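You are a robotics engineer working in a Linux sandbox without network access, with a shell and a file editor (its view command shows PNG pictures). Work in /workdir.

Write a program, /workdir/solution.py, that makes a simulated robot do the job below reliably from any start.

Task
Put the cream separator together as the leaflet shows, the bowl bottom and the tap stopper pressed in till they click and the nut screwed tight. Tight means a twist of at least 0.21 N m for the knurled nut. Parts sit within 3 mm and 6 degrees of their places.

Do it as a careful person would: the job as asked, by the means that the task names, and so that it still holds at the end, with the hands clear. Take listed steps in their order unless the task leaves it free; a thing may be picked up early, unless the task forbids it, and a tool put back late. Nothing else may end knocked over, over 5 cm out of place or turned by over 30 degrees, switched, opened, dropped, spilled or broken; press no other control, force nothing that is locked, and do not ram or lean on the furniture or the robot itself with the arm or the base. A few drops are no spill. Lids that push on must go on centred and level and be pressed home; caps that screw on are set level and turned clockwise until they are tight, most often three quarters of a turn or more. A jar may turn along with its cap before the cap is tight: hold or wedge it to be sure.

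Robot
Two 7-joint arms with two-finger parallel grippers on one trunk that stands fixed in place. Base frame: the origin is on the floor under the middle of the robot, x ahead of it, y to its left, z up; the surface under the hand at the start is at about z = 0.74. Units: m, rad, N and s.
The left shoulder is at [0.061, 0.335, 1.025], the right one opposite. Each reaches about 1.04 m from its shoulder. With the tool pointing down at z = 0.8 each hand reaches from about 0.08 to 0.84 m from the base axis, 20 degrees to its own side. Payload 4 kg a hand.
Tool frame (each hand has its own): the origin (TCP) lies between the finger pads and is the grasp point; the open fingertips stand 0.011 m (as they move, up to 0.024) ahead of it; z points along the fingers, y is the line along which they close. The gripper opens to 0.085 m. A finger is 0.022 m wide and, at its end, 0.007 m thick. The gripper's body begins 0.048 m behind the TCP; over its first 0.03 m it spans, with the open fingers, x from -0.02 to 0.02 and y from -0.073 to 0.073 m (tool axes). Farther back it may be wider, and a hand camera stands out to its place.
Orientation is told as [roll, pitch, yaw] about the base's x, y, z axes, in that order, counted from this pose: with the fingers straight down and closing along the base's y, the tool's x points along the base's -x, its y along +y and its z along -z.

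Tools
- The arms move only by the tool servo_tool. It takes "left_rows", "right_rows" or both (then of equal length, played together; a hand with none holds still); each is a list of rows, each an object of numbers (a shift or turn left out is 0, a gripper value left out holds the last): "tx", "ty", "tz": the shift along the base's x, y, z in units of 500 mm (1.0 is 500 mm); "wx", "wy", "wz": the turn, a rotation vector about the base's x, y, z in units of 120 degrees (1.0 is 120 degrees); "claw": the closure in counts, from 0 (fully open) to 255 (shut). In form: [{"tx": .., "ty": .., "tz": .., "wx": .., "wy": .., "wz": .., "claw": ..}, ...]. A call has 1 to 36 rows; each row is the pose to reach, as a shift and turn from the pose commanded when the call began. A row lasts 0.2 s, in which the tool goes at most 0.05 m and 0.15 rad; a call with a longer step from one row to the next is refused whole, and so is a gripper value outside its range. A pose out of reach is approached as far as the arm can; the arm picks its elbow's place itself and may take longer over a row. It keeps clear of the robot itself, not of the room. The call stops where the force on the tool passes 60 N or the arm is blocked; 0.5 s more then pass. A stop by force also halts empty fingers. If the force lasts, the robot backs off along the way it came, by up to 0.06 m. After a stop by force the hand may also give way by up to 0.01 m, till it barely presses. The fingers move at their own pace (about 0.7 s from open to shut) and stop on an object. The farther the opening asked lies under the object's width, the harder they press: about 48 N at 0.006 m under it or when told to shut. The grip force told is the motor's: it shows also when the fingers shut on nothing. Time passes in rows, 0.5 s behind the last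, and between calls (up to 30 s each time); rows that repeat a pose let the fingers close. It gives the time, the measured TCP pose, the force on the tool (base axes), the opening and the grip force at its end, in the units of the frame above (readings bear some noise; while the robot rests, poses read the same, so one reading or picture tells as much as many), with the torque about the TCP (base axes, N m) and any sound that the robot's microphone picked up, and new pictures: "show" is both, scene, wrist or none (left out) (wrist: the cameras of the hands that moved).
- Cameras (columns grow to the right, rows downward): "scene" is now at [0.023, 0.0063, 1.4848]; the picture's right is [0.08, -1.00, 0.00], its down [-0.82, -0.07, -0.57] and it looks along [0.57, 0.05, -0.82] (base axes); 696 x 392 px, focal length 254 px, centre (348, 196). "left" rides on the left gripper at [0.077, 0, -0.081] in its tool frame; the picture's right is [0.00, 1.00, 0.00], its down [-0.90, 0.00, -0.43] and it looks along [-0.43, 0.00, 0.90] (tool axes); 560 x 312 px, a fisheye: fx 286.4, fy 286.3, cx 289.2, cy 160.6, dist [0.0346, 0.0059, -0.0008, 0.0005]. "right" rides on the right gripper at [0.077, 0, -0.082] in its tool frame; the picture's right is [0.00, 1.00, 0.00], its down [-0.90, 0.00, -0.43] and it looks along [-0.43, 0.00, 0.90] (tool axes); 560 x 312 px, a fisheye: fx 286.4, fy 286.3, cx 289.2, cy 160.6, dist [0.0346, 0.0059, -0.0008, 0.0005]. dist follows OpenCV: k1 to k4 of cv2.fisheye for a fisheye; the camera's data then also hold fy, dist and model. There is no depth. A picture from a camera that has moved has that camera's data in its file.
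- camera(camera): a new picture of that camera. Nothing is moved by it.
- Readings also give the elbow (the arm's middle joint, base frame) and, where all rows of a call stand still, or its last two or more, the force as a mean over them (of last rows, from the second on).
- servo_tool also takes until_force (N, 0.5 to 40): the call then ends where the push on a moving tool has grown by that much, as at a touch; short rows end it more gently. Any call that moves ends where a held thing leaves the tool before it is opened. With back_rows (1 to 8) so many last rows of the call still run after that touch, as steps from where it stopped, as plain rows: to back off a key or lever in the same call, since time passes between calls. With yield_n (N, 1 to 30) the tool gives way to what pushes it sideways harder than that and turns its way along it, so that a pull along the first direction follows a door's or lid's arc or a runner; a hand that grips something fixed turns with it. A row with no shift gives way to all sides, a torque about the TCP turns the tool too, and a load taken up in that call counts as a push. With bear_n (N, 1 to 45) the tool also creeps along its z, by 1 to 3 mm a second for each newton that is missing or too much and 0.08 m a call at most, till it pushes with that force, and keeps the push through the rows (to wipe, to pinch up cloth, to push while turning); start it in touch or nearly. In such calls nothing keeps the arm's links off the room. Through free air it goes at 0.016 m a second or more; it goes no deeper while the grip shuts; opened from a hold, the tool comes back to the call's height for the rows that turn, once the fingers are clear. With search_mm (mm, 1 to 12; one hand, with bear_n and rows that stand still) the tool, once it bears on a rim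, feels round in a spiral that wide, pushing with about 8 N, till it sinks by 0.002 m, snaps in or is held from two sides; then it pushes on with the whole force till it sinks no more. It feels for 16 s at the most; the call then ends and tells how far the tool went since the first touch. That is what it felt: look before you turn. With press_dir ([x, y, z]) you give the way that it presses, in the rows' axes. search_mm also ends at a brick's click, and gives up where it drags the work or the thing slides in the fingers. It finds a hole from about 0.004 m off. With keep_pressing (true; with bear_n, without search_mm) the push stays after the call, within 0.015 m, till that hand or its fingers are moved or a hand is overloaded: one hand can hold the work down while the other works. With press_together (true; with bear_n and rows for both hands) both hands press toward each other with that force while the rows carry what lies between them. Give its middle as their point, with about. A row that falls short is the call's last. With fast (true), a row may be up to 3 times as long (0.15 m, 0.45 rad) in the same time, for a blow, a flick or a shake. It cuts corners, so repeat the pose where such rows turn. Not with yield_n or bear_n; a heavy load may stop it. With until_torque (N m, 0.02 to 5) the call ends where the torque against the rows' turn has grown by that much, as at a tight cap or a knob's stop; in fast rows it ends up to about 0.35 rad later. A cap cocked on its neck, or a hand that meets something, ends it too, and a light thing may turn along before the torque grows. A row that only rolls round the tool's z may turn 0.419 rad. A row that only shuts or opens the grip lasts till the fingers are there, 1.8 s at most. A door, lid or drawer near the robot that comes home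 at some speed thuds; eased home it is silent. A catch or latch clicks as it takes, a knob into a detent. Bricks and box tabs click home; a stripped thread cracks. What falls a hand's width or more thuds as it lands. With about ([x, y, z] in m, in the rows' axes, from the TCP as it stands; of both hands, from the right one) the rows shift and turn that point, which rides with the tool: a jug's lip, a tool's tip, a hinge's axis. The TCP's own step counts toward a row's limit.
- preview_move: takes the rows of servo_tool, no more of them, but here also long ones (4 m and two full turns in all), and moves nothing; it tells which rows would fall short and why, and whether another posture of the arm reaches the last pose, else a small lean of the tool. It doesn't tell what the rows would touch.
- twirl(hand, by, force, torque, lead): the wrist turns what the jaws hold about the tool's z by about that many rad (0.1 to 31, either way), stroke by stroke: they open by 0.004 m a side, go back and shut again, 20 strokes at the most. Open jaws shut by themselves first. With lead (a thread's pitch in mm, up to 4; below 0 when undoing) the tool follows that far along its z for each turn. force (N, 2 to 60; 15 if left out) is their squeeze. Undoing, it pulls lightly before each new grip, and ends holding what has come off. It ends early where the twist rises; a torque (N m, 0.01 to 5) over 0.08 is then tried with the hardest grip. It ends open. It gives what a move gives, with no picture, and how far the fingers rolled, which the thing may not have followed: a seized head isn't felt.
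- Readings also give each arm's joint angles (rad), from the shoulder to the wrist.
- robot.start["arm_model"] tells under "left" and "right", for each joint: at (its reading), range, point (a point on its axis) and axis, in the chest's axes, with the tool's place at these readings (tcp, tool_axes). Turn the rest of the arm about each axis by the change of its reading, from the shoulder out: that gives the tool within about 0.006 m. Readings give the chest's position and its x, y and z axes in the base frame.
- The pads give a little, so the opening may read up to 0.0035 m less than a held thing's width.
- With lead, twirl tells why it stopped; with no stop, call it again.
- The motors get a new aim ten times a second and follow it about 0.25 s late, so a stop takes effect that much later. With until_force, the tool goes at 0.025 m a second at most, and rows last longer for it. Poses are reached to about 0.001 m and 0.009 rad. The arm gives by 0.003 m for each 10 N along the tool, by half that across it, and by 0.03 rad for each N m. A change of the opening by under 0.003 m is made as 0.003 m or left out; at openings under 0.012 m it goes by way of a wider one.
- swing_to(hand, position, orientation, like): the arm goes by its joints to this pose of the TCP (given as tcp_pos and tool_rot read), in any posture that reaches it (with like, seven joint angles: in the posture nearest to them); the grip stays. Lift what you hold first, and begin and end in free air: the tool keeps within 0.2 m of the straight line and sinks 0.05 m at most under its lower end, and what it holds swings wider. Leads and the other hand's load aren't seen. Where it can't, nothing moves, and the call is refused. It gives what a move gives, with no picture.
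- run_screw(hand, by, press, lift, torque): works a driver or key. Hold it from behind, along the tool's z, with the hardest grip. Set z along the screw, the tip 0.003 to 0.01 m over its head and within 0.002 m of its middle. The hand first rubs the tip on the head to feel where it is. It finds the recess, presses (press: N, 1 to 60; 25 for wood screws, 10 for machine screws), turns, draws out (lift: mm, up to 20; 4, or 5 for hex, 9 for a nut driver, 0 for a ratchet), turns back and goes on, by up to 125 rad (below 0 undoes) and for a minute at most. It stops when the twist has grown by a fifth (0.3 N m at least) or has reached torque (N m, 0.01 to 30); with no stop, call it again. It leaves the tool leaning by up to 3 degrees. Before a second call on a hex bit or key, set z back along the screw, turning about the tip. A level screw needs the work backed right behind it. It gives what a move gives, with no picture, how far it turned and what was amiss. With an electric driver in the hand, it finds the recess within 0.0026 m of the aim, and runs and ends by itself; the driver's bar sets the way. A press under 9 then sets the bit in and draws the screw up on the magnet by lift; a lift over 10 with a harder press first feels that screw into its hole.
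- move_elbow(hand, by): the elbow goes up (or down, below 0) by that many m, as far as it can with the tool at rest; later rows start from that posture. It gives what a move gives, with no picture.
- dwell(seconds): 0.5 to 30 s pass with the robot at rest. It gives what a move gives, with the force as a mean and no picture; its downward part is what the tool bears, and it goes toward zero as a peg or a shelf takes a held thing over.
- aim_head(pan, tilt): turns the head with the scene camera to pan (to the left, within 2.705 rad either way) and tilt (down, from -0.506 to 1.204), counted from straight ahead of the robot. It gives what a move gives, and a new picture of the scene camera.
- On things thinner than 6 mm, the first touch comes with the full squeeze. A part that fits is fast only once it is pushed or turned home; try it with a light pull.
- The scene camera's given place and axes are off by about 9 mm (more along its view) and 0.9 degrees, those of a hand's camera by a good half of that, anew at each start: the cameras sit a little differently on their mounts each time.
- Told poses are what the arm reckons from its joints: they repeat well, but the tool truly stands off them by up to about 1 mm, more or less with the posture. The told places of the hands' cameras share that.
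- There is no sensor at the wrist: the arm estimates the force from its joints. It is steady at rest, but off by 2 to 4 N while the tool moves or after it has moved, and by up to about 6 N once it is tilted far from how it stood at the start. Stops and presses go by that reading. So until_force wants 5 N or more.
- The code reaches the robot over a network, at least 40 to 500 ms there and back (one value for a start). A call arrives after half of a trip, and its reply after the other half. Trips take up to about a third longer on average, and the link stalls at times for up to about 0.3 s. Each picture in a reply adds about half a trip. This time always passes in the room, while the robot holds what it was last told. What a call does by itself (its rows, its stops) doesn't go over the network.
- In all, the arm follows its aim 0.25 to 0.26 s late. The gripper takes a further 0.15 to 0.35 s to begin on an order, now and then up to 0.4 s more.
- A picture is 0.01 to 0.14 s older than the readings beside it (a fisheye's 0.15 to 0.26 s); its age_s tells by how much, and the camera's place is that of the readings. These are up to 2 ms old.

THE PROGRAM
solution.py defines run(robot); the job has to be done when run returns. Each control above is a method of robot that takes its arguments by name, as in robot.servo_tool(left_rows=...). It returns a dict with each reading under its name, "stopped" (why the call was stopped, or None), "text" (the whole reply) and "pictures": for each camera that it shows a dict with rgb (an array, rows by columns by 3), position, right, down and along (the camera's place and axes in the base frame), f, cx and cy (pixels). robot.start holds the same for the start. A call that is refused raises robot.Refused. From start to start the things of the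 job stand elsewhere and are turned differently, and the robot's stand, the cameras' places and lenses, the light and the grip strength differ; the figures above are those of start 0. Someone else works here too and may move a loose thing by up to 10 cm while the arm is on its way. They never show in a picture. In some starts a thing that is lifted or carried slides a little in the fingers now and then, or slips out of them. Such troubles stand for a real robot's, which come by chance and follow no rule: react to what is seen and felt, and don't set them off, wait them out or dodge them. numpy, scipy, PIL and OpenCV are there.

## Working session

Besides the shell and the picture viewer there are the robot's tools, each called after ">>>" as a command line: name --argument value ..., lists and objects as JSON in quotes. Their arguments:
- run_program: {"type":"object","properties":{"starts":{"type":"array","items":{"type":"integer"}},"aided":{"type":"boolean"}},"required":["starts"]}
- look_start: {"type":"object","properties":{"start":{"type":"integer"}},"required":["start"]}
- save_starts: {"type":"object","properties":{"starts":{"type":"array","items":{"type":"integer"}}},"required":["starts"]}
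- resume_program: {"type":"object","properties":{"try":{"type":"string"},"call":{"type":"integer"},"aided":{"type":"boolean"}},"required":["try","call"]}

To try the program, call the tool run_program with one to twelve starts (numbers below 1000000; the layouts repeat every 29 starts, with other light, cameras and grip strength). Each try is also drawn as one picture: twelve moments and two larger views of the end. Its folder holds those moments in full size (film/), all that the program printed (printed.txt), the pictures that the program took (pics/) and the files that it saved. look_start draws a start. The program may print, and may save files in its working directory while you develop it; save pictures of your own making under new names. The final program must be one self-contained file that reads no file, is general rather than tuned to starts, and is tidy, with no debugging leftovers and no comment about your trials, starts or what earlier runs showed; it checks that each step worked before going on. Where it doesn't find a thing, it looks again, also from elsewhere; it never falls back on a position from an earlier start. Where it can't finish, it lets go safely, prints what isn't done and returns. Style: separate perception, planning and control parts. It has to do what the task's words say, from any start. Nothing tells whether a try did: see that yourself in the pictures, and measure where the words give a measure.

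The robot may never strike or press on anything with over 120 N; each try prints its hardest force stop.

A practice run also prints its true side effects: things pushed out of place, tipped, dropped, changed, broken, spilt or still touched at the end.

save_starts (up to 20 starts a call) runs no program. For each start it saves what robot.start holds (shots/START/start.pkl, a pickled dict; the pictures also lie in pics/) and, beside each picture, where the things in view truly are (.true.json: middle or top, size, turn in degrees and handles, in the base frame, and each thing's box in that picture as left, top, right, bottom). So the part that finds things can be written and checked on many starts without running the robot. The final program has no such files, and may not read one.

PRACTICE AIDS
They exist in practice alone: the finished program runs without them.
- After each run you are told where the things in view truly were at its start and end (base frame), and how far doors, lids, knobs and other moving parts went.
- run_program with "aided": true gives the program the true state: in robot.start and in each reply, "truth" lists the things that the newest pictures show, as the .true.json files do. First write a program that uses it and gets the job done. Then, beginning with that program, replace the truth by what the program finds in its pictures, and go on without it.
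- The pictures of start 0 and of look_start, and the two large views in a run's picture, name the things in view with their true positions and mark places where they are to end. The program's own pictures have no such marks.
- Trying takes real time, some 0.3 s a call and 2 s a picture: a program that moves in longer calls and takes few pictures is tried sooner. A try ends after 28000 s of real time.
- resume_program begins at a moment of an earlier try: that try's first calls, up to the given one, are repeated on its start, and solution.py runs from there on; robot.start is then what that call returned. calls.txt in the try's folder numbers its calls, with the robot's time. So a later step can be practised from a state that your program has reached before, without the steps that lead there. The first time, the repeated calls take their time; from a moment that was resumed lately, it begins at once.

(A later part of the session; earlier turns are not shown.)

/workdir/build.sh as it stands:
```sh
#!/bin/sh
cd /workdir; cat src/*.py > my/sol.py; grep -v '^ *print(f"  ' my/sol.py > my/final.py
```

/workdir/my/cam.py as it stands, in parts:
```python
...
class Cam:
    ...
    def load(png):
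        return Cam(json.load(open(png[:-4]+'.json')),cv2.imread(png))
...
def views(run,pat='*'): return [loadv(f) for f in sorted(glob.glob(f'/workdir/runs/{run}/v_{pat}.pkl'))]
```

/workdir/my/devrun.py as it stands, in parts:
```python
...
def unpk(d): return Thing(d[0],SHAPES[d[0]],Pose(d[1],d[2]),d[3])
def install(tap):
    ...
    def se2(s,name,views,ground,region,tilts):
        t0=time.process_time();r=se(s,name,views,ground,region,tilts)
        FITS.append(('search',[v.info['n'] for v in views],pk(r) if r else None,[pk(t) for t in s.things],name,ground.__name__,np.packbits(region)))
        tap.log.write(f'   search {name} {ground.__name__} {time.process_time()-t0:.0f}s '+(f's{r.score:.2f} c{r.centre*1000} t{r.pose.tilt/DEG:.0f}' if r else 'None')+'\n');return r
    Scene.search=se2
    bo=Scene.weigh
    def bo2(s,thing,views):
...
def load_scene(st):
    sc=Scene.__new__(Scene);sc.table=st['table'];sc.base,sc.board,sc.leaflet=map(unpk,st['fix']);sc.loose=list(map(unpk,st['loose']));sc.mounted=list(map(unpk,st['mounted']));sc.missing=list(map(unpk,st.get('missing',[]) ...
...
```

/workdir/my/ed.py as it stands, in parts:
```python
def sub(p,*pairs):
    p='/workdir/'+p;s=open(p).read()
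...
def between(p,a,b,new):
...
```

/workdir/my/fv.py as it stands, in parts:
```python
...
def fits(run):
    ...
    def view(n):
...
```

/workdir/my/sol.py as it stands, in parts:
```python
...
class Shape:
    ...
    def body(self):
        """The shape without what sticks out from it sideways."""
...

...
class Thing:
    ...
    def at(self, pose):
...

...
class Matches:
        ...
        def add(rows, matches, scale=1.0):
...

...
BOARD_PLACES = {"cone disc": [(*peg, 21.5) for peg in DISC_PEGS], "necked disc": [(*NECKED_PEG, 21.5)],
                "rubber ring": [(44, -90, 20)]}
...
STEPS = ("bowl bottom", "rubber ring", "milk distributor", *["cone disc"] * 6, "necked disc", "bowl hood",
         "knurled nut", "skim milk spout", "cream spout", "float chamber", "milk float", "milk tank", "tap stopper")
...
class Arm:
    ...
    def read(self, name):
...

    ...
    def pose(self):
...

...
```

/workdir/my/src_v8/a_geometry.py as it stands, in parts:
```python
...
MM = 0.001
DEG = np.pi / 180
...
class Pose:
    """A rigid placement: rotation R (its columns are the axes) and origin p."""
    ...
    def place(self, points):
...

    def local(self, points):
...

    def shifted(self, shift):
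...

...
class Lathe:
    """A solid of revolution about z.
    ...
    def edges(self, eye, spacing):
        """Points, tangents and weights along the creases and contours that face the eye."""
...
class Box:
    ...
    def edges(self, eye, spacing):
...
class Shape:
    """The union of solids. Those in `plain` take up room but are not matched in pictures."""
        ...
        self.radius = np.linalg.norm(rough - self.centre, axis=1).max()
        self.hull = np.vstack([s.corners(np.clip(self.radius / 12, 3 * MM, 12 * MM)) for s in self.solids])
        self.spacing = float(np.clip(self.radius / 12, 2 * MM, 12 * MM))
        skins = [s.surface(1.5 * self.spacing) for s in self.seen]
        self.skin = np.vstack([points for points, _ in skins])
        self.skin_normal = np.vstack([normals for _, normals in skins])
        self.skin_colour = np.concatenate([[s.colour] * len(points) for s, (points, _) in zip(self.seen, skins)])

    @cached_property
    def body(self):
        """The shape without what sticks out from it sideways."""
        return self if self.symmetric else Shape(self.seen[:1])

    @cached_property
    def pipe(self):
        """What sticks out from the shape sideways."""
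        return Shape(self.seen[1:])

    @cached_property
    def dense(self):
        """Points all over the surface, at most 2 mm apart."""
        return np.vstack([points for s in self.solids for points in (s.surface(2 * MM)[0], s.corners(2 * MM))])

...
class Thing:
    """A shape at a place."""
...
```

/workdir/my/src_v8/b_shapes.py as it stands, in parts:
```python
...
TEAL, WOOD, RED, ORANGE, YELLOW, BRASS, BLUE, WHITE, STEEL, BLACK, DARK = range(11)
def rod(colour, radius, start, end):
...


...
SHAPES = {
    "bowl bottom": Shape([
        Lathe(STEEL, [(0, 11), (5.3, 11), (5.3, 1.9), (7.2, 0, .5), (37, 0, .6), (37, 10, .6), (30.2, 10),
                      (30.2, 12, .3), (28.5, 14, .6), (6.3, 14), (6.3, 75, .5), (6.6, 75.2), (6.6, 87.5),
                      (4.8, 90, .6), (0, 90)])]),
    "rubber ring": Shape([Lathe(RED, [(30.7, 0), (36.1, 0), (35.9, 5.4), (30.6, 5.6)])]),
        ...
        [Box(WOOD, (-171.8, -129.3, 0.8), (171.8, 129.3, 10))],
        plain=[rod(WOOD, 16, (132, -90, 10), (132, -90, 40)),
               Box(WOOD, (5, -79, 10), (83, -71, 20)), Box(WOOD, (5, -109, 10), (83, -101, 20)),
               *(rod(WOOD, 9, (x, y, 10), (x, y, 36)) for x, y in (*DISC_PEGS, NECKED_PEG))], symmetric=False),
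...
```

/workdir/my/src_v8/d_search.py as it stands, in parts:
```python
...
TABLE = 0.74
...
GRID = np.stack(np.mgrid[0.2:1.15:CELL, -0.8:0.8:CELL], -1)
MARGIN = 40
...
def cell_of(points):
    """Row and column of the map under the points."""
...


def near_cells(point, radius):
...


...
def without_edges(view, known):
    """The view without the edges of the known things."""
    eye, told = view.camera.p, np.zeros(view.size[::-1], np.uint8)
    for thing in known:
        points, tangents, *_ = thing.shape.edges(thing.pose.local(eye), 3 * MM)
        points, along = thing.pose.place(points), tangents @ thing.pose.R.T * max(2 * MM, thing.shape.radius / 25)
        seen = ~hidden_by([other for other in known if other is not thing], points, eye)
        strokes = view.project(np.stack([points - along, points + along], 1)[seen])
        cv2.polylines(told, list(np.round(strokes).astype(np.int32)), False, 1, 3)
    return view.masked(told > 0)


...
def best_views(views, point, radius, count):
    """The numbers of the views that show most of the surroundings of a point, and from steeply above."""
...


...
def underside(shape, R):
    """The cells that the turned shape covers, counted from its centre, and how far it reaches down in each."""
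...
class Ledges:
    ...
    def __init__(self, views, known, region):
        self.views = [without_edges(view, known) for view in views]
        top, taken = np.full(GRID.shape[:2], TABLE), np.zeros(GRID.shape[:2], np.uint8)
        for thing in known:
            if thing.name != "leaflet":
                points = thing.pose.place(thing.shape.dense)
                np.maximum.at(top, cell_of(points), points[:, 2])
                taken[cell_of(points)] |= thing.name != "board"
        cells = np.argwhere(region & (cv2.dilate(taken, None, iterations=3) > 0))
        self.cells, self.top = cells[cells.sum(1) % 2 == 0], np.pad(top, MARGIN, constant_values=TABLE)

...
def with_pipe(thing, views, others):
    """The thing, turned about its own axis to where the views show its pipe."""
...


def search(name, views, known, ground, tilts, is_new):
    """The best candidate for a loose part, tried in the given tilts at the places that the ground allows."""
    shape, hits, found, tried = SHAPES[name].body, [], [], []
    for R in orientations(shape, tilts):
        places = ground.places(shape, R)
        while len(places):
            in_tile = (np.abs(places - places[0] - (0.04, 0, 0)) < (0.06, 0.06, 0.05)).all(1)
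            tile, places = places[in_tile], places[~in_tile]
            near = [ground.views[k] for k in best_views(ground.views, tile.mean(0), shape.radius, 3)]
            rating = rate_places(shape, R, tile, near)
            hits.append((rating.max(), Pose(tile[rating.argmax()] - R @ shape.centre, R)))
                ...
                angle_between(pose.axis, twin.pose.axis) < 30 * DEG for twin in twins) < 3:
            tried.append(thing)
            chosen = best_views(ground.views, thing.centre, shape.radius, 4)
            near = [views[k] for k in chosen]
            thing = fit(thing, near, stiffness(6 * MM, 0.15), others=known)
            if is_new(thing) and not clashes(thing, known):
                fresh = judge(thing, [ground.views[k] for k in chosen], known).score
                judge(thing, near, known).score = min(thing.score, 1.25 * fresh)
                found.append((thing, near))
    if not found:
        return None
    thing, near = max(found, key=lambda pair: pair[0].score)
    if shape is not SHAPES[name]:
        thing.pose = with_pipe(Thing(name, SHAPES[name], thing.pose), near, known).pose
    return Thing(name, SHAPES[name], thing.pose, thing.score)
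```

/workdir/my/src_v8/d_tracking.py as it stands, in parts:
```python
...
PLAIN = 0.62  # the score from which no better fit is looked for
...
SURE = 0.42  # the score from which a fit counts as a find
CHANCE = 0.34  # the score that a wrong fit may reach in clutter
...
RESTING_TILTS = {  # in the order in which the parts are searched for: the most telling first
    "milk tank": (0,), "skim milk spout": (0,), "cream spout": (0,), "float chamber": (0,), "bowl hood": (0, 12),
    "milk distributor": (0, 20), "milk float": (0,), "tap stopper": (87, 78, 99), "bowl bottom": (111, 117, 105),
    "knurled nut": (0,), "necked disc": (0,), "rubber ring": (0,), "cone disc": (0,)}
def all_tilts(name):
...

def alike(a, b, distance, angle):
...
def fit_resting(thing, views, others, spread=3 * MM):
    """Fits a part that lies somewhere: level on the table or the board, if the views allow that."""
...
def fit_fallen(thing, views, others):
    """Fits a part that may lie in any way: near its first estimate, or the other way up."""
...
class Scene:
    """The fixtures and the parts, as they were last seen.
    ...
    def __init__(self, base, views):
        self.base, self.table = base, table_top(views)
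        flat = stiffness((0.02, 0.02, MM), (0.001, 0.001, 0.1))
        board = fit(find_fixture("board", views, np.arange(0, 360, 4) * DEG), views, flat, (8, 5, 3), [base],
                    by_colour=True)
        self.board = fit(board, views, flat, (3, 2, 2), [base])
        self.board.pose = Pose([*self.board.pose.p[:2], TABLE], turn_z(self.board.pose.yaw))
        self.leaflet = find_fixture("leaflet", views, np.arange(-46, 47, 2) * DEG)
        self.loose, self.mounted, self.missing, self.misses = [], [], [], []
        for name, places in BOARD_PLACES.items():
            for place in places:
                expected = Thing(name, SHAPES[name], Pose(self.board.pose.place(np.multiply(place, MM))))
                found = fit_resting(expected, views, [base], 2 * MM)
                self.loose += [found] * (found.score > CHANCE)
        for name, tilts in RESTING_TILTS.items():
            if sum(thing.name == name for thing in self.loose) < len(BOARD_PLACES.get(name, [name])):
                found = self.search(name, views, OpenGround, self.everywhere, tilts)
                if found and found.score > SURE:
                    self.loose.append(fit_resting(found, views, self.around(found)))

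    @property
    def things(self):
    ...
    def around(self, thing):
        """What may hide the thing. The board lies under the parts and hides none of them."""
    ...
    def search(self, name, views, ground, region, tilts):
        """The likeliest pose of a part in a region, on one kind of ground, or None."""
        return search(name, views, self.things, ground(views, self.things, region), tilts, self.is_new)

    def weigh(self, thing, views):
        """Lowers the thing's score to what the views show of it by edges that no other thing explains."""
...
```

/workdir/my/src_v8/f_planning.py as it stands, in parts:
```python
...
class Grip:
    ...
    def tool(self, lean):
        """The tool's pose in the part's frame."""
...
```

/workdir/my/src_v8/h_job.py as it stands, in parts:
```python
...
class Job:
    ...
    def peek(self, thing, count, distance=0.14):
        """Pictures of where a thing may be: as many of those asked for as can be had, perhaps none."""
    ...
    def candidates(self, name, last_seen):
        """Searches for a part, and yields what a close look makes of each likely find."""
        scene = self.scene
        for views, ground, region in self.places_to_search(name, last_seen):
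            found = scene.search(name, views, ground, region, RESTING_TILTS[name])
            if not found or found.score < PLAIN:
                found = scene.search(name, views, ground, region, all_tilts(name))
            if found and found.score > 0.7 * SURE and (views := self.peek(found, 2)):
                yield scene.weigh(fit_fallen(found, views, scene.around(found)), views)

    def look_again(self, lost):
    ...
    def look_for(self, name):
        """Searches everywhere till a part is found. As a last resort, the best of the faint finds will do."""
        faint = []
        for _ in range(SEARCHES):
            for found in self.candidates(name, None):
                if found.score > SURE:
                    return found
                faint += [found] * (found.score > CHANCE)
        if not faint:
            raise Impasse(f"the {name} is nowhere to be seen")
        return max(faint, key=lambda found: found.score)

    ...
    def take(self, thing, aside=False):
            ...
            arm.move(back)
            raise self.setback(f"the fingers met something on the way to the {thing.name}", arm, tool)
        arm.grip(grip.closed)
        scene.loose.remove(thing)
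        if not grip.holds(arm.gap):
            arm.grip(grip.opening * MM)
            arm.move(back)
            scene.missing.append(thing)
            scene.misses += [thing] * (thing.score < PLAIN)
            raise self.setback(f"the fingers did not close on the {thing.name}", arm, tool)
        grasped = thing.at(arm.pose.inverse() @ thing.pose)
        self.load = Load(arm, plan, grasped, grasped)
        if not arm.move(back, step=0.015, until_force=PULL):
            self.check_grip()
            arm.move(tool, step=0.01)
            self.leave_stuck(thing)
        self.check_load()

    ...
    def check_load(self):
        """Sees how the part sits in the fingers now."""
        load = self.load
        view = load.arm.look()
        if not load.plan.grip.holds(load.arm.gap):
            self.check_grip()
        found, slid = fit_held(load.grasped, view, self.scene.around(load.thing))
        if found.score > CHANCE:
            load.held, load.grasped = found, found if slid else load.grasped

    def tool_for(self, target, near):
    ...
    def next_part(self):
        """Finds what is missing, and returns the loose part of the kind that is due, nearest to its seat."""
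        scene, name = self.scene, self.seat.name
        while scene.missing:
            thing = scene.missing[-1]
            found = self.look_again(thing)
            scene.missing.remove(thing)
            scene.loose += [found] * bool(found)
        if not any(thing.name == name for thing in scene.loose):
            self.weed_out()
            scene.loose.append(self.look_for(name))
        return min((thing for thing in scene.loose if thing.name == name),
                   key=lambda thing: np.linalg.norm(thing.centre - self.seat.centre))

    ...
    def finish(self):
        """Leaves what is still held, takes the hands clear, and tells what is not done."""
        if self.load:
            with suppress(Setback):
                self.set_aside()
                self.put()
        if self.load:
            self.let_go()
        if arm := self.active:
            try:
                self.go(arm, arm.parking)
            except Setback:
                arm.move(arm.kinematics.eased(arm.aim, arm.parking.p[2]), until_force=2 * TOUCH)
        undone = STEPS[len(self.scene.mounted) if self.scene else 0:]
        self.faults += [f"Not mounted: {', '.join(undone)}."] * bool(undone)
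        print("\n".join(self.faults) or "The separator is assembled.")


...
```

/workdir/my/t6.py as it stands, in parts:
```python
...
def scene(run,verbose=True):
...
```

View /workdir/my/a.png

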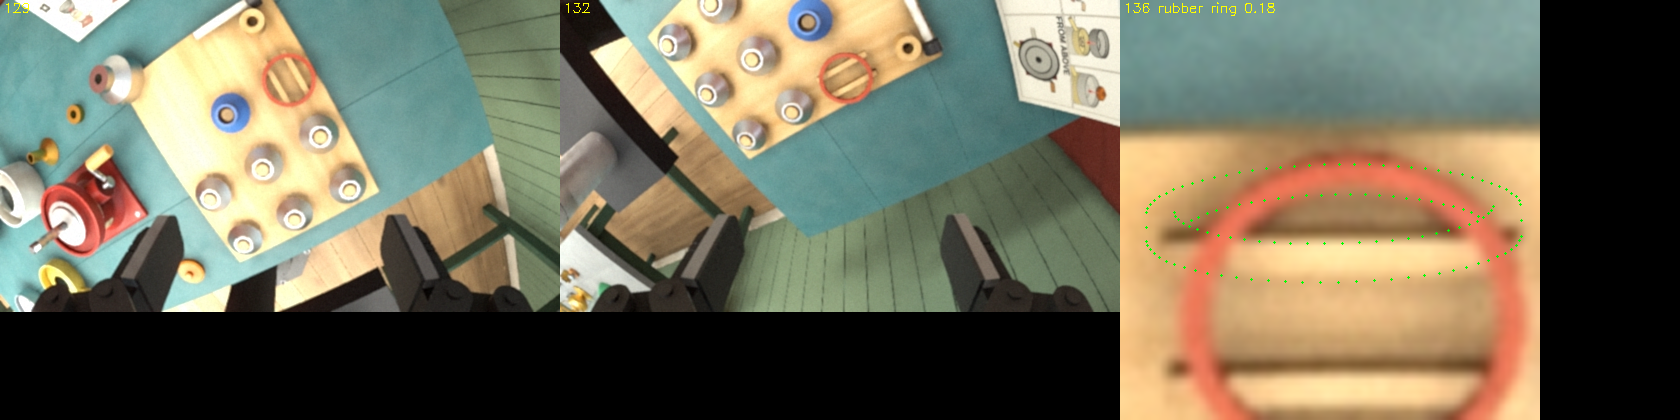

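```bash
cd /workdir/my; cat > /tmp/e4.py <<'EOF'
import sys;sys.path.insert(0,'/workdir/my')
from ed import *
sub('src/a_geometry.py','''    @cached_property
    def dense(self):''','''    @cached_property
    def whole(self):
        """The shape with all of its solids matched in pictures."""
        return self if len(self.seen) == len(self.solids) else Shape(self.solids)

    @cached_property
    def dense(self):''')
sub('src/b_shapes.py','''        plain=[rod(WOOD, 16, (132, -90, 10), (132, -90, 40)),
''','''        plain=[Lathe(WOOD, [(7, 10), (16, 10), (16, 40), (7, 40)], Pose((0.132, -0.09, 0))),
''')
S='src/d_search.py'
sub(S,'''thing.shape.edges(thing.pose.local(eye), 3 * MM)''','''thing.shape.whole.edges(thing.pose.local(eye), 3 * MM)''',
'''                taken[cell_of(points)] |= thing.name != "board"
        cells = np.argwhere(region & (cv2.dilate(taken, None, iterations=3) > 0))
''','''        cells = np.argwhere(region & (cv2.dilate((top > TABLE).astype(np.uint8), None, iterations=3) > 0))
''','''        top, taken = np.full(GRID.shape[:2], TABLE), np.zeros(GRID.shape[:2], np.uint8)
''','''        top = np.full(GRID.shape[:2], TABLE)
''','''def search(name, views, known, ground, tilts, is_new):
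    """The best candidate for a loose part, tried in the given tilts at the places that the ground allows."""''','''def best_apart(finds, count=3):
    """The best few finds, no two of them in the same place."""
    best = []
    for found in sorted(finds, key=lambda found: -found.score):
        if all(np.linalg.norm(found.centre - other.centre) > 0.03 for other in best):
            best.append(found)
    return best[:count]


def search(name, views, known, ground, tilts, is_new):
    """The best candidates for a loose part, tried in the given tilts at the places that the ground allows."""''',
'hits, found, tried = SHAPES[name].body, [], [], []','hits, finds, tried = SHAPES[name].body, [], [], []',
'''                found.append((thing, near))
    if not found:
        return None
    thing, near = max(found, key=lambda pair: pair[0].score)
    if shape is not SHAPES[name]:
        thing.pose = with_pipe(Thing(name, SHAPES[name], thing.pose), near, known).pose
    return Thing(name, SHAPES[name], thing.pose, thing.score)
''','''                finds.append(thing)
    finds = [Thing(name, SHAPES[name], thing.pose, thing.score) for thing in best_apart(finds)]
    for thing in finds if shape is not SHAPES[name] else ():
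        near = [views[k] for k in best_views(ground.views, thing.pose.place(shape.centre), shape.radius, 4)]
        thing.pose = with_pipe(thing, near, known).pose
    return finds
''')
sub('src/d_tracking.py','''                self.loose += [found] * (found.score > CHANCE)
''','''                if found.score > CHANCE:
                    self.loose.append(found)
''','''                found = self.search(name, views, OpenGround, self.everywhere, tilts)
                if found and found.score > SURE:
                    self.loose.append(fit_resting(found, views, self.around(found)))
''','''                finds = self.search(name, views, OpenGround, self.everywhere, tilts)
                if finds and finds[0].score > SURE:
                    self.loose.append(fit_resting(finds[0], views, self.around(finds[0])))
''','"""The likeliest pose of a part in a region, on one kind of ground, or None."""','"""The likeliest poses of a part in a region, on one kind of ground."""')
sub('src/h_job.py','''            found = scene.search(name, views, ground, region, RESTING_TILTS[name])
            if not found or found.score < PLAIN:
                found = scene.search(name, views, ground, region, all_tilts(name))
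            if found and found.score > 0.7 * SURE and (views := self.peek(found, 2)):
                yield scene.weigh(fit_fallen(found, views, scene.around(found)), views)
''','''            finds = scene.search(name, views, ground, region, RESTING_TILTS[name])
            if not finds or finds[0].score < PLAIN:
                finds = best_apart(finds + scene.search(name, views, ground, region, all_tilts(name)))
            for found in finds:
                if found.score > (0.7 * SURE if found is finds[0] else SURE) and (close := self.peek(found, 2)):
                    yield scene.weigh(fit_fallen(found, close, scene.around(found)), close)
''','''        faint = []
''','''        faint = []
''','''                faint += [found] * (found.score > CHANCE)
''','''                if found.score > CHANCE:
                    faint.append(found)
''','''            scene.misses += [thing] * (thing.score < PLAIN)
''','''            if thing.score < PLAIN:
                scene.misses.append(thing)
''','''            scene.loose += [found] * bool(found)
''','''            if found:
                scene.loose.append(found)
''','''        undone = STEPS[len(self.scene.mounted) if self.scene else 0:]
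        self.faults += [f"Not mounted: {', '.join(undone)}."] * bool(undone)
''','''        if undone := STEPS[len(self.scene.mounted) if self.scene else 0:]:
            self.faults.append(f"Not mounted: {', '.join(undone)}.")
''')
sub('my/devrun.py','t0=time.process_time();r=se(s,name,views,ground,region,tilts)\n','t0=time.process_time();rs=se(s,name,views,ground,region,tilts);r=rs[0] if rs else None\n',
"""if r else 'None')+'\\n');return r
    Scene.search""","""if r else 'None')+' '+' '.join(f'{x.score:.2f}' for x in rs[1:])+'\\n');return rs
    Scene.search""")
EOF
python3 /tmp/e4.py; ../build.sh; grep -n "class Thing" -A22 sol.py; grep -n "^def fit(" -A12 sol.py
cat > t47.py <<'EOF'
# replay the recorded searches of a run with the present code
from fv import *
import devrun,os
def one(a):
    run,k=a;F,M=pickle.load(open(f'/workdir/runs/{run}/fits.pkl','rb'));_,view,I=fits(run)
    f=[f for f in F if f[0]=='search'][k];_,ns,old,things,name,g,reg=f
    region=np.unpackbits(reg)[:GRID[...,0].size].reshape(GRID.shape[:2])>0
    V=[view(n) for n in ns];known=[devrun.unpk(t) for t in things];t0=time.process_time();G=getattr(sol,g)(V,known,region)
    new=lambda t:not any(alike(t,o,2.5*MM,10*DEG) for o in known)
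    r=search(name,V,known,G,RESTING_TILTS[name],new)
    print(run,k,name,g,'old',old and f'{old[3]:.2f}','new',[f's{x.score:.2f} c{(x.centre*1000).round()} t{x.pose.tilt/DEG:.0f}' for x in r],f'{time.process_time()-t0:.0f}s',flush=True)
if __name__=='__main__':
    for k in sys.argv[2:]: one((sys.argv[1],int(k)))
EOF
export OMP_NUM_THREADS=1 OPENBLAS_NUM_THREADS=1; grep -n "search" ../runs/044_start3029/log.txt | cut -c1-100 | head -20
```

```text
326:class Thing:
327-    """A shape at a place."""
328-
329-    name: str
330-    shape: Shape
331-    pose: Pose
332-    score: float = 0.0
333-
334-    @property
335-    def centre(self):
336-        return self.pose.place(self.shape.centre)
337-
338-    def at(self, pose):
339-        return Thing(self.name, self.shape, pose)
340-
341-    def distance(self, points):
342-        return self.shape.distance(self.pose.local(points))
343-
344-    def hides(self, points, eye):
345-        to_centre, rays = self.centre - eye, unit(points - eye)
346-        near = np.linalg.norm(np.cross(rays, to_centre), axis=1) < self.shape.radius
347-        hidden = np.zeros(len(points), bool)
348-        if near.any():
671:def fit(thing, views, prior, reaches=(6, 4, 3, 2, 2), others=(), anchor=None, by_colour=False):
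672-    """Moves the thing so that its edges lie on those in the views, held back by the prior.
673-
674-    Its size is left in some doubt, so that a slightly wrong outline does not tell the distance.
675-    """
676-    anchor, centre = anchor or thing.pose, thing.shape.centre
677-    thing = thing.at(thing.pose)
678-    for reach in reaches:
679-        about = thing.centre
680-        matrix = block_diag(prior, SIZE_DOUBT ** -2)
681-        vector = np.r_[-prior @ offset_of(thing.pose, anchor, centre), 0]
682-        for view in views:
683-            matches = match_edges(view, thing, reach, others, by_colour)
55:   search milk tank OpenGround 3s s0.61 c[739.5 294.4 783.8] t1
56:   search skim milk spout OpenGround 3s s0.81 c[724.7  72.  773.3] t0
57:   search cream spout OpenGround 2s s0.76 c[463.6 129.5 757.8] t1
58:   search float chamber OpenGround 2s s0.66 c[461.8 362.9 758.1] t2
59:   search bowl hood OpenGround 6s s0.61 c[ 709.3 -274.9  775.9] t10
60:   search milk distributor OpenGround 6s s0.71 c[710.2 -47.5 764.7] t0
61:   search milk float OpenGround 2s s0.61 c[ 379.4 -172.4  751.5] t2
62:   search tap stopper OpenGround 38s s0.77 c[ 691.  -458.8  761.1] t88
63:   search bowl bottom OpenGround 52s s0.62 c[ 564.  -577.6  760.6] t111
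64:   search knurled nut OpenGround 2s s0.75 c[ 721.8 -158.4  745.7] t2
146:   search rubber ring OpenGround 1s s0.09 c[ 495.2 -303.1  752.8] t6
147:   search rubber ring OpenGround 6s s0.18 c[ 573.3 -515.8  782.5] t91
148:   search rubber ring Ledges 1s s0.06 c[ 513.1 -491.5  779.1] t2
149:   search rubber ring Ledges 9s s0.12 c[ 520. -496.  786.] t91
174:   search rubber ring OpenGround 2s s0.15 c[1014.8  521.7  739.6] t8
175:   search rubber ring OpenGround 27s s0.53 c[1022.9  129.8  764. ] t55
176:   search rubber ring Ledges 2s s0.29 c[ 606.2 -146.7  752.6] t3
177:   search rubber ring Ledges 63s s0.38 c[ 599.7 -178.6  787.2] t88
189:   search rubber ring OpenGround 0s None
190:   search rubber ring OpenGround 0s None
```

```bash
cd /workdir/my; export OMP_NUM_THREADS=1 OPENBLAS_NUM_THREADS=1; python3 t47.py 044_start3029 10 12 16
cat > t48.py <<'EOF'
# on survey views: (a) forget a part that sits on the board and search it on ledges; (b) search the board for parts that are not there
from fv import *
import devrun,os,time
def one(run):
    st=pickle.load(open(f'/workdir/runs/{run}/state00.pkl','rb'));sc=devrun.load_scene(st)
    F,view,I=fits(run);ns=sorted(I)[:8];V=[view(n) for n in ns]
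    for v in V:
        if 'offsets' in st: v.tool=v.tool.shifted(st['offsets'][v.hand])
    region=near_cells(sc.board.centre,0.23);out=run[-4:]+' true:';t0=time.process_time()
    for nm in BOARD_PLACES:
        th=[t for t in sc.loose if t.name==nm][-1];sc.loose.remove(th);r=sc.search(nm,V,Ledges,region,(0,));sc.loose.append(th)
        out+=f' {nm[:4]} '+(f'{r[0].score:.2f} e{np.linalg.norm(r[0].centre-th.centre)*1000:.0f}' if r else 'None')
    out+=' | false:'
    for nm in ('knurled nut','milk distributor','milk float','cone disc','rubber ring'):
        r=sc.search(nm,V,Ledges,region,all_tilts(nm) if nm=='knurled nut' else (0,))
        if r: out+=f' {nm.split()[1][:4]} {r[0].score:.2f}'+(f'@{(sc.board.pose.local(r[0].centre)*1000).round()}' if r[0].score>.29 else '')
    print(out,f'[{time.process_time()-t0:.0f}s]',flush=True)
if __name__=='__main__':
    import multiprocessing as mp
    cv2.setNumThreads(1)
    with mp.Pool(2) as p:p.map(one,[r for r in sys.argv[1:] if os.path.exists(f'/workdir/runs/{r}/state00.pkl')],1)
EOF
timeout 520 python3 t48.py $(ls ../runs | grep '^044_')
```

```text
044_start3029 10 rubber ring OpenGround old 0.09 new ['s0.09 c[ 495. -303.  753.] t6', 's0.04 c[ 632. -298.  754.] t1'] 1s
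044_start3029 12 rubber ring Ledges old 0.06 new ['s0.63 c[ 569. -487.  762.] t2', 's0.08 c[ 544. -426.  756.] t3', 's0.06 c[ 491. -401.  771.] t9'] 1s
044_start3029 16 rubber ring Ledges old 0.29 new ['s0.62 c[ 570. -488.  761.] t1', 's0.30 c[ 602. -152.  753.] t4', 's0.27 c[530. -61. 752.] t2'] 3s
3026 true: cone 0.53 e1 neck 0.73 e1 rubb 0.62 e1 | false: nut 0.22 dist 0.19 floa 0.32@[47. -4. 21.] disc 0.14 ring 0.21 [35s]
3025 true: cone 0.67 e0 neck 0.75 e0 rubb 0.69 e1 | false: nut 0.50@[133. -91.  45.] dist 0.24 floa 0.21 disc 0.23 ring 0.11 [42s]
3027 true: cone 0.64 e0 neck 0.74 e0 rubb 0.64 e0 | false: nut 0.27 dist 0.16 floa 0.15 disc 0.22 ring 0.15 [35s]
3028 true: cone 0.68 e1 neck 0.80 e0 rubb 0.68 e1 | false: nut 0.29@[ 17. 189.  31.] dist 0.12 floa 0.25 disc 0.10 ring 0.15 [40s]
3029 true: cone 0.56 e1 neck 0.71 e3 rubb 0.64 e2 | false: nut 0.50@[133. -89.  41.] dist 0.17 floa 0.18 disc 0.15 ring 0.10 [36s]
3030 true: cone 0.63 e0 neck 0.75 e1 rubb 0.69 e1 | false: nut 0.50@[109. 202. 101.] dist 0.17 floa 0.19 disc 0.12 ring 0.08 [37s]
3031 true: cone 0.62 e2 neck 0.73 e0 rubb 0.63 e0 | false: nut 0.30@[105. 181.  95.] dist 0.12 floa 0.18 disc 0.17 ring 0.17 [38s]
3032 true: cone 0.54 e0 neck 0.75 e1 rubb 0.64 e0 | false: nut 0.57@[132. -92.  43.] dist 0.21 floa 0.26 disc 0.16 ring 0.11 [41s]
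3033 true: cone 0.54 e0 neck 0.76 e1 rubb 0.65 e0 | false: nut 0.25 dist 0.15 floa 0.19 disc 0.11 ring 0.10 [38s]
3034 true: cone 0.56 e3 neck 0.66 e0 rubb 0.60 e2 | false: nut 0.24 dist 0.15 floa 0.47@[48.  0. 19.] disc 0.07 ring 0.08 [41s]
3035 true: cone 0.66 e0 neck 0.81 e1 rubb 0.73 e1 | false: nut 0.30@[ 33. -76.  38.] dist 0.19 floa 0.17 disc 0.13 ring 0.12 [39s]
3036 true: cone 0.55 e2 neck 0.72 e1 rubb 0.62 e0 | false: nut 0.39@[128. -92.  45.] dist 0.11 floa 0.19 disc 0.11 ring 0.28 [37s]
```

```bash
cd /workdir/my; cat > /tmp/e5.py <<'EOF'
import sys;sys.path.insert(0,'/workdir/my')
from ed import *
between('src/d_search.py','class Ledges:','def pipe_score','''class Ledges:
    """Where a part may lie on, in or half under the known things. A small one does not stay high on a peg or rod."""

    def __init__(self, views, known, region):
        self.views = [without_edges(view, known) for view in views]
        tops = np.full((2, *GRID.shape[:2]), TABLE)
        for thing in [thing for thing in known if thing.name != "leaflet"]:
            for top, shape in zip(tops, (thing.shape, thing.shape.body)):
                points = thing.pose.place(shape.dense)
                np.maximum.at(top, cell_of(points), points[:, 2])
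        cells = np.argwhere(region & (cv2.dilate((tops[0] > TABLE).astype(np.uint8), None, iterations=3) > 0))
        self.cells = cells[cells.sum(1) % 2 == 0]
        self.tops = [np.pad(top, MARGIN, constant_values=TABLE) for top in tops]

    def places(self, shape, R):
        footprint, depth = underside(shape, R)
        some = slice(None, None, len(footprint) // 400 + 1)
        spots = self.cells[:, None] + footprint[some] + MARGIN
        resting, on_bodies = ((top[spots[..., 0], spots[..., 1]] + depth[some]).max(1) for top in self.tops)
        seeds, low, small = GRID[tuple(self.cells.T)], TABLE + 10 * MM + depth.max(), shape.radius < 0.04
        perched, beneath = small & (resting > on_bodies + 0.017), small & (resting > low + 0.035)
        return np.vstack([np.c_[seeds, resting][~perched], np.c_[seeds, np.full(len(seeds), low)][beneath]])


''')
EOF
python3 /tmp/e5.py; ../build.sh; export OMP_NUM_THREADS=1 OPENBLAS_NUM_THREADS=1; timeout 520 python3 t48.py $(ls ../runs | grep '^044_')
```

```text
3026 true: cone 0.53 e1 neck 0.73 e1 rubb 0.62 e1 | false: nut 0.22 dist 0.19 floa 0.25 disc 0.14 ring 0.21 [30s]
3025 true: cone 0.67 e0 neck 0.75 e0 rubb 0.69 e1 | false: nut 0.20 dist 0.24 floa 0.21 disc 0.23 ring 0.11 [36s]
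3027 true: cone 0.64 e0 neck 0.74 e0 rubb 0.64 e0 | false: nut 0.27 dist 0.16 floa 0.52@[49. -5. 19.] disc 0.22 ring 0.10 [35s]
3028 true: cone 0.68 e1 neck 0.81 e0 rubb 0.68 e1 | false: nut 0.29@[ 17. 189.  31.] dist 0.12 floa 0.25 disc 0.10 ring 0.15 [37s]
3029 true: cone 0.56 e1 neck 0.71 e3 rubb 0.63 e0 | false: nut 0.25 dist 0.17 floa 0.18 disc 0.15 ring 0.10 [34s]
3030 true: cone 0.63 e0 neck 0.75 e1 rubb 0.69 e1 | false: nut 0.27 dist 0.17 floa 0.19 disc 0.12 ring 0.09 [35s]
3031 true: cone 0.62 e2 neck 0.73 e0 rubb 0.63 e0 | false: nut 0.21 dist 0.20 floa 0.18 disc 0.11 ring 0.17 [39s]
3032 true: cone 0.54 e0 neck 0.75 e1 rubb 0.64 e0 | false: nut 0.25 dist 0.21 floa 0.26 disc 0.16 ring 0.14 [40s]
3033 true: cone 0.54 e0 neck 0.76 e1 rubb 0.65 e0 | false: nut 0.17 dist 0.14 floa 0.19 disc 0.15 ring 0.10 [31s]
3034 true: cone 0.56 e3 neck 0.66 e0 rubb 0.60 e2 | false: nut 0.17 dist 0.15 floa 0.47@[48.  0. 19.] disc 0.07 ring 0.08 [32s]
3035 true: cone 0.66 e0 neck 0.81 e1 rubb 0.73 e1 | false: nut 0.30@[ 33. -76.  38.] dist 0.19 floa 0.17 disc 0.13 ring 0.11 [35s]
3036 true: cone 0.55 e2 neck 0.72 e1 rubb 0.62 e0 | false: nut 0.19 dist 0.11 floa 0.16 disc 0.11 ring 0.28 [36s]
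```

```bash
cd /workdir/my; cat >> devrun.py <<'EOF'
COV=set()
def cover():
    m=sys.monitoring;m.use_tool_id(4,'cov')
    def line(code,n):
        if code.co_filename.endswith('/sol.py'): COV.add(n)
        return m.DISABLE
    m.register_callback(4,m.events.LINE,line);m.set_events(4,m.events.LINE)
def dump_cov(path='cov.pkl'):
    L=open('/workdir/my/sol.py').read().split('\n');fn='';K={}
    for n,l in enumerate(L,1):
        if re.match(r'\s{0,4}def ',l): fn=l.split('(')[0].split()[-1]
        K[n]=(fn,l.strip(),L[n-2].strip())
    pickle.dump({K[n] for n in COV},open(path,'wb'));return K
_run=run
def run(robot,last=99):
    cover()
    try: _run(robot,last)
    finally: dump_cov()
EOF
cat > cov.py <<'EOF'
import glob,pickle,devrun,ast
S=set().union(*(pickle.load(open(f,'rb')) for f in glob.glob('/workdir/runs/*/cov.pkl')+glob.glob('/workdir/my/cov_*.pkl')))
K=devrun.dump_cov('/tmp/x.pkl');src=open('/workdir/my/sol.py').read();L=src.split('\n')
for f in ast.walk(ast.parse(src)):
    if isinstance(f,ast.FunctionDef):
        miss=[s.lineno for b in f.body for s in ast.walk(b) if isinstance(s,ast.stmt) and not(isinstance(s,ast.Expr) and isinstance(s.value,ast.Constant)) and not any(K[n] in S for n in range(s.lineno,(s.end_lineno if not hasattr(s,'body') else s.body[0].lineno-1)+1))]
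        if miss and f.lineno>340: print(f.name,len(miss),'|',' ; '.join(L[n-1].strip()[:60] for n in sorted(miss)[:5]))
EOF
echo "044_start3029 1 h=[t for t in job.scene.loose if t.name=='rubber ring'][0]; h.pose=h.pose.raised(0.13); job.scene.lose(h); job.last=3" > resume.txt; grep -n "^12[4-7] " ../runs/044_start3029/calls.txt
```

```text
124:124 267.0 s camera
125:125 269.1 s servo_tool
126:126 270.3 s servo_tool
127:127 274.6 s servo_tool
```

>>> resume_program --try "044_start3029" --call 126 --aided true

```text
start 3029: the program ran to its end; ended at 415 s after 69 calls; force stops 0; side effects: none; picture: runs/045_start3029/film.png
truly, at the start (base frame, m): rubber ring middle [0.571, -0.485, 0.762], turned -90.0 degrees; milk distributor middle [0.709, -0.048, 0.765], turned -23.0 degrees; cone disc middle [0.395, -0.305, 0.77], turned -90.0 degrees; cone disc middle [0.395, -0.395, 0.77], turned -90.0 degrees; cone disc middle [0.395, -0.485, 0.77], turned -90.0 degrees; cone disc middle [0.483, -0.305, 0.77], turned -90.0 degrees; cone disc middle [0.483, -0.395, 0.77], turned -90.0 degrees; cone disc middle [0.483, -0.485, 0.77], turned -90.0 degrees; necked disc middle [0.571, -0.395, 0.776], turned -90.0 degrees; bowl hood middle [0.708, -0.274, 0.777], turned -44.0 degrees; skim milk spout middle [0.724, 0.072, 0.774], turned -175.0 degrees; cream spout middle [0.473, 0.132, 0.758], turned -2.0 degrees; float chamber middle [0.46, 0.362, 0.76], turned 91.0 degrees; milk tank middle [0.737, 0.294, 0.786], turned -118.0 degrees; milk float middle [0.379, -0.172, 0.752], turned 163.0 degrees; bowl bottom middle [0.562, -0.575, 0.762], turned 6.0 degrees
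truly, at the end (base frame, m): rubber ring middle [0.575, -0.1, 0.845], turned 171.0 degrees; milk distributor middle [0.575, -0.099, 0.871], turned -12.0 degrees; cone disc middle [0.395, -0.305, 0.77], turned -90.0 degrees; cone disc middle [0.395, -0.395, 0.77], turned -90.0 degrees; cone disc middle [0.395, -0.485, 0.77], turned -90.0 degrees; cone disc middle [0.483, -0.305, 0.77], turned -90.0 degrees; cone disc middle [0.483, -0.395, 0.77], turned -90.0 degrees; cone disc middle [0.483, -0.485, 0.77], turned -90.0 degrees; necked disc middle [0.571, -0.395, 0.776], turned -90.0 degrees; bowl hood middle [0.708, -0.274, 0.777], turned -44.0 degrees; skim milk spout middle [0.724, 0.072, 0.774], turned -175.0 degrees; cream spout middle [0.473, 0.132, 0.758], turned -2.0 degrees; float chamber middle [0.46, 0.362, 0.76], turned 91.0 degrees; milk tank middle [0.737, 0.294, 0.786], turned -118.0 degrees; milk float middle [0.379, -0.172, 0.752], turned 163.0 degrees; bowl bottom middle [0.575, -0.1, 0.877], turned 120.0 degrees
Not mounted: cone disc, cone disc, cone disc, cone disc, cone disc, cone disc, necked disc, bowl hood, knurled nut, skim milk spout, cream spout, float chamber, milk float, milk tank, tap stopper.
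```

```bash
cd /workdir; : > my/resume.txt; ls runs/045_start3029/ | head -20; rm -rf my/src_v8; cp -r src my/src_v8
```

```text
calls.txt
cov.pkl
film
film.png
fits.pkl
log.txt
pics
printed.txt
solution.py
state01.pkl
state02.pkl
state03.pkl
```

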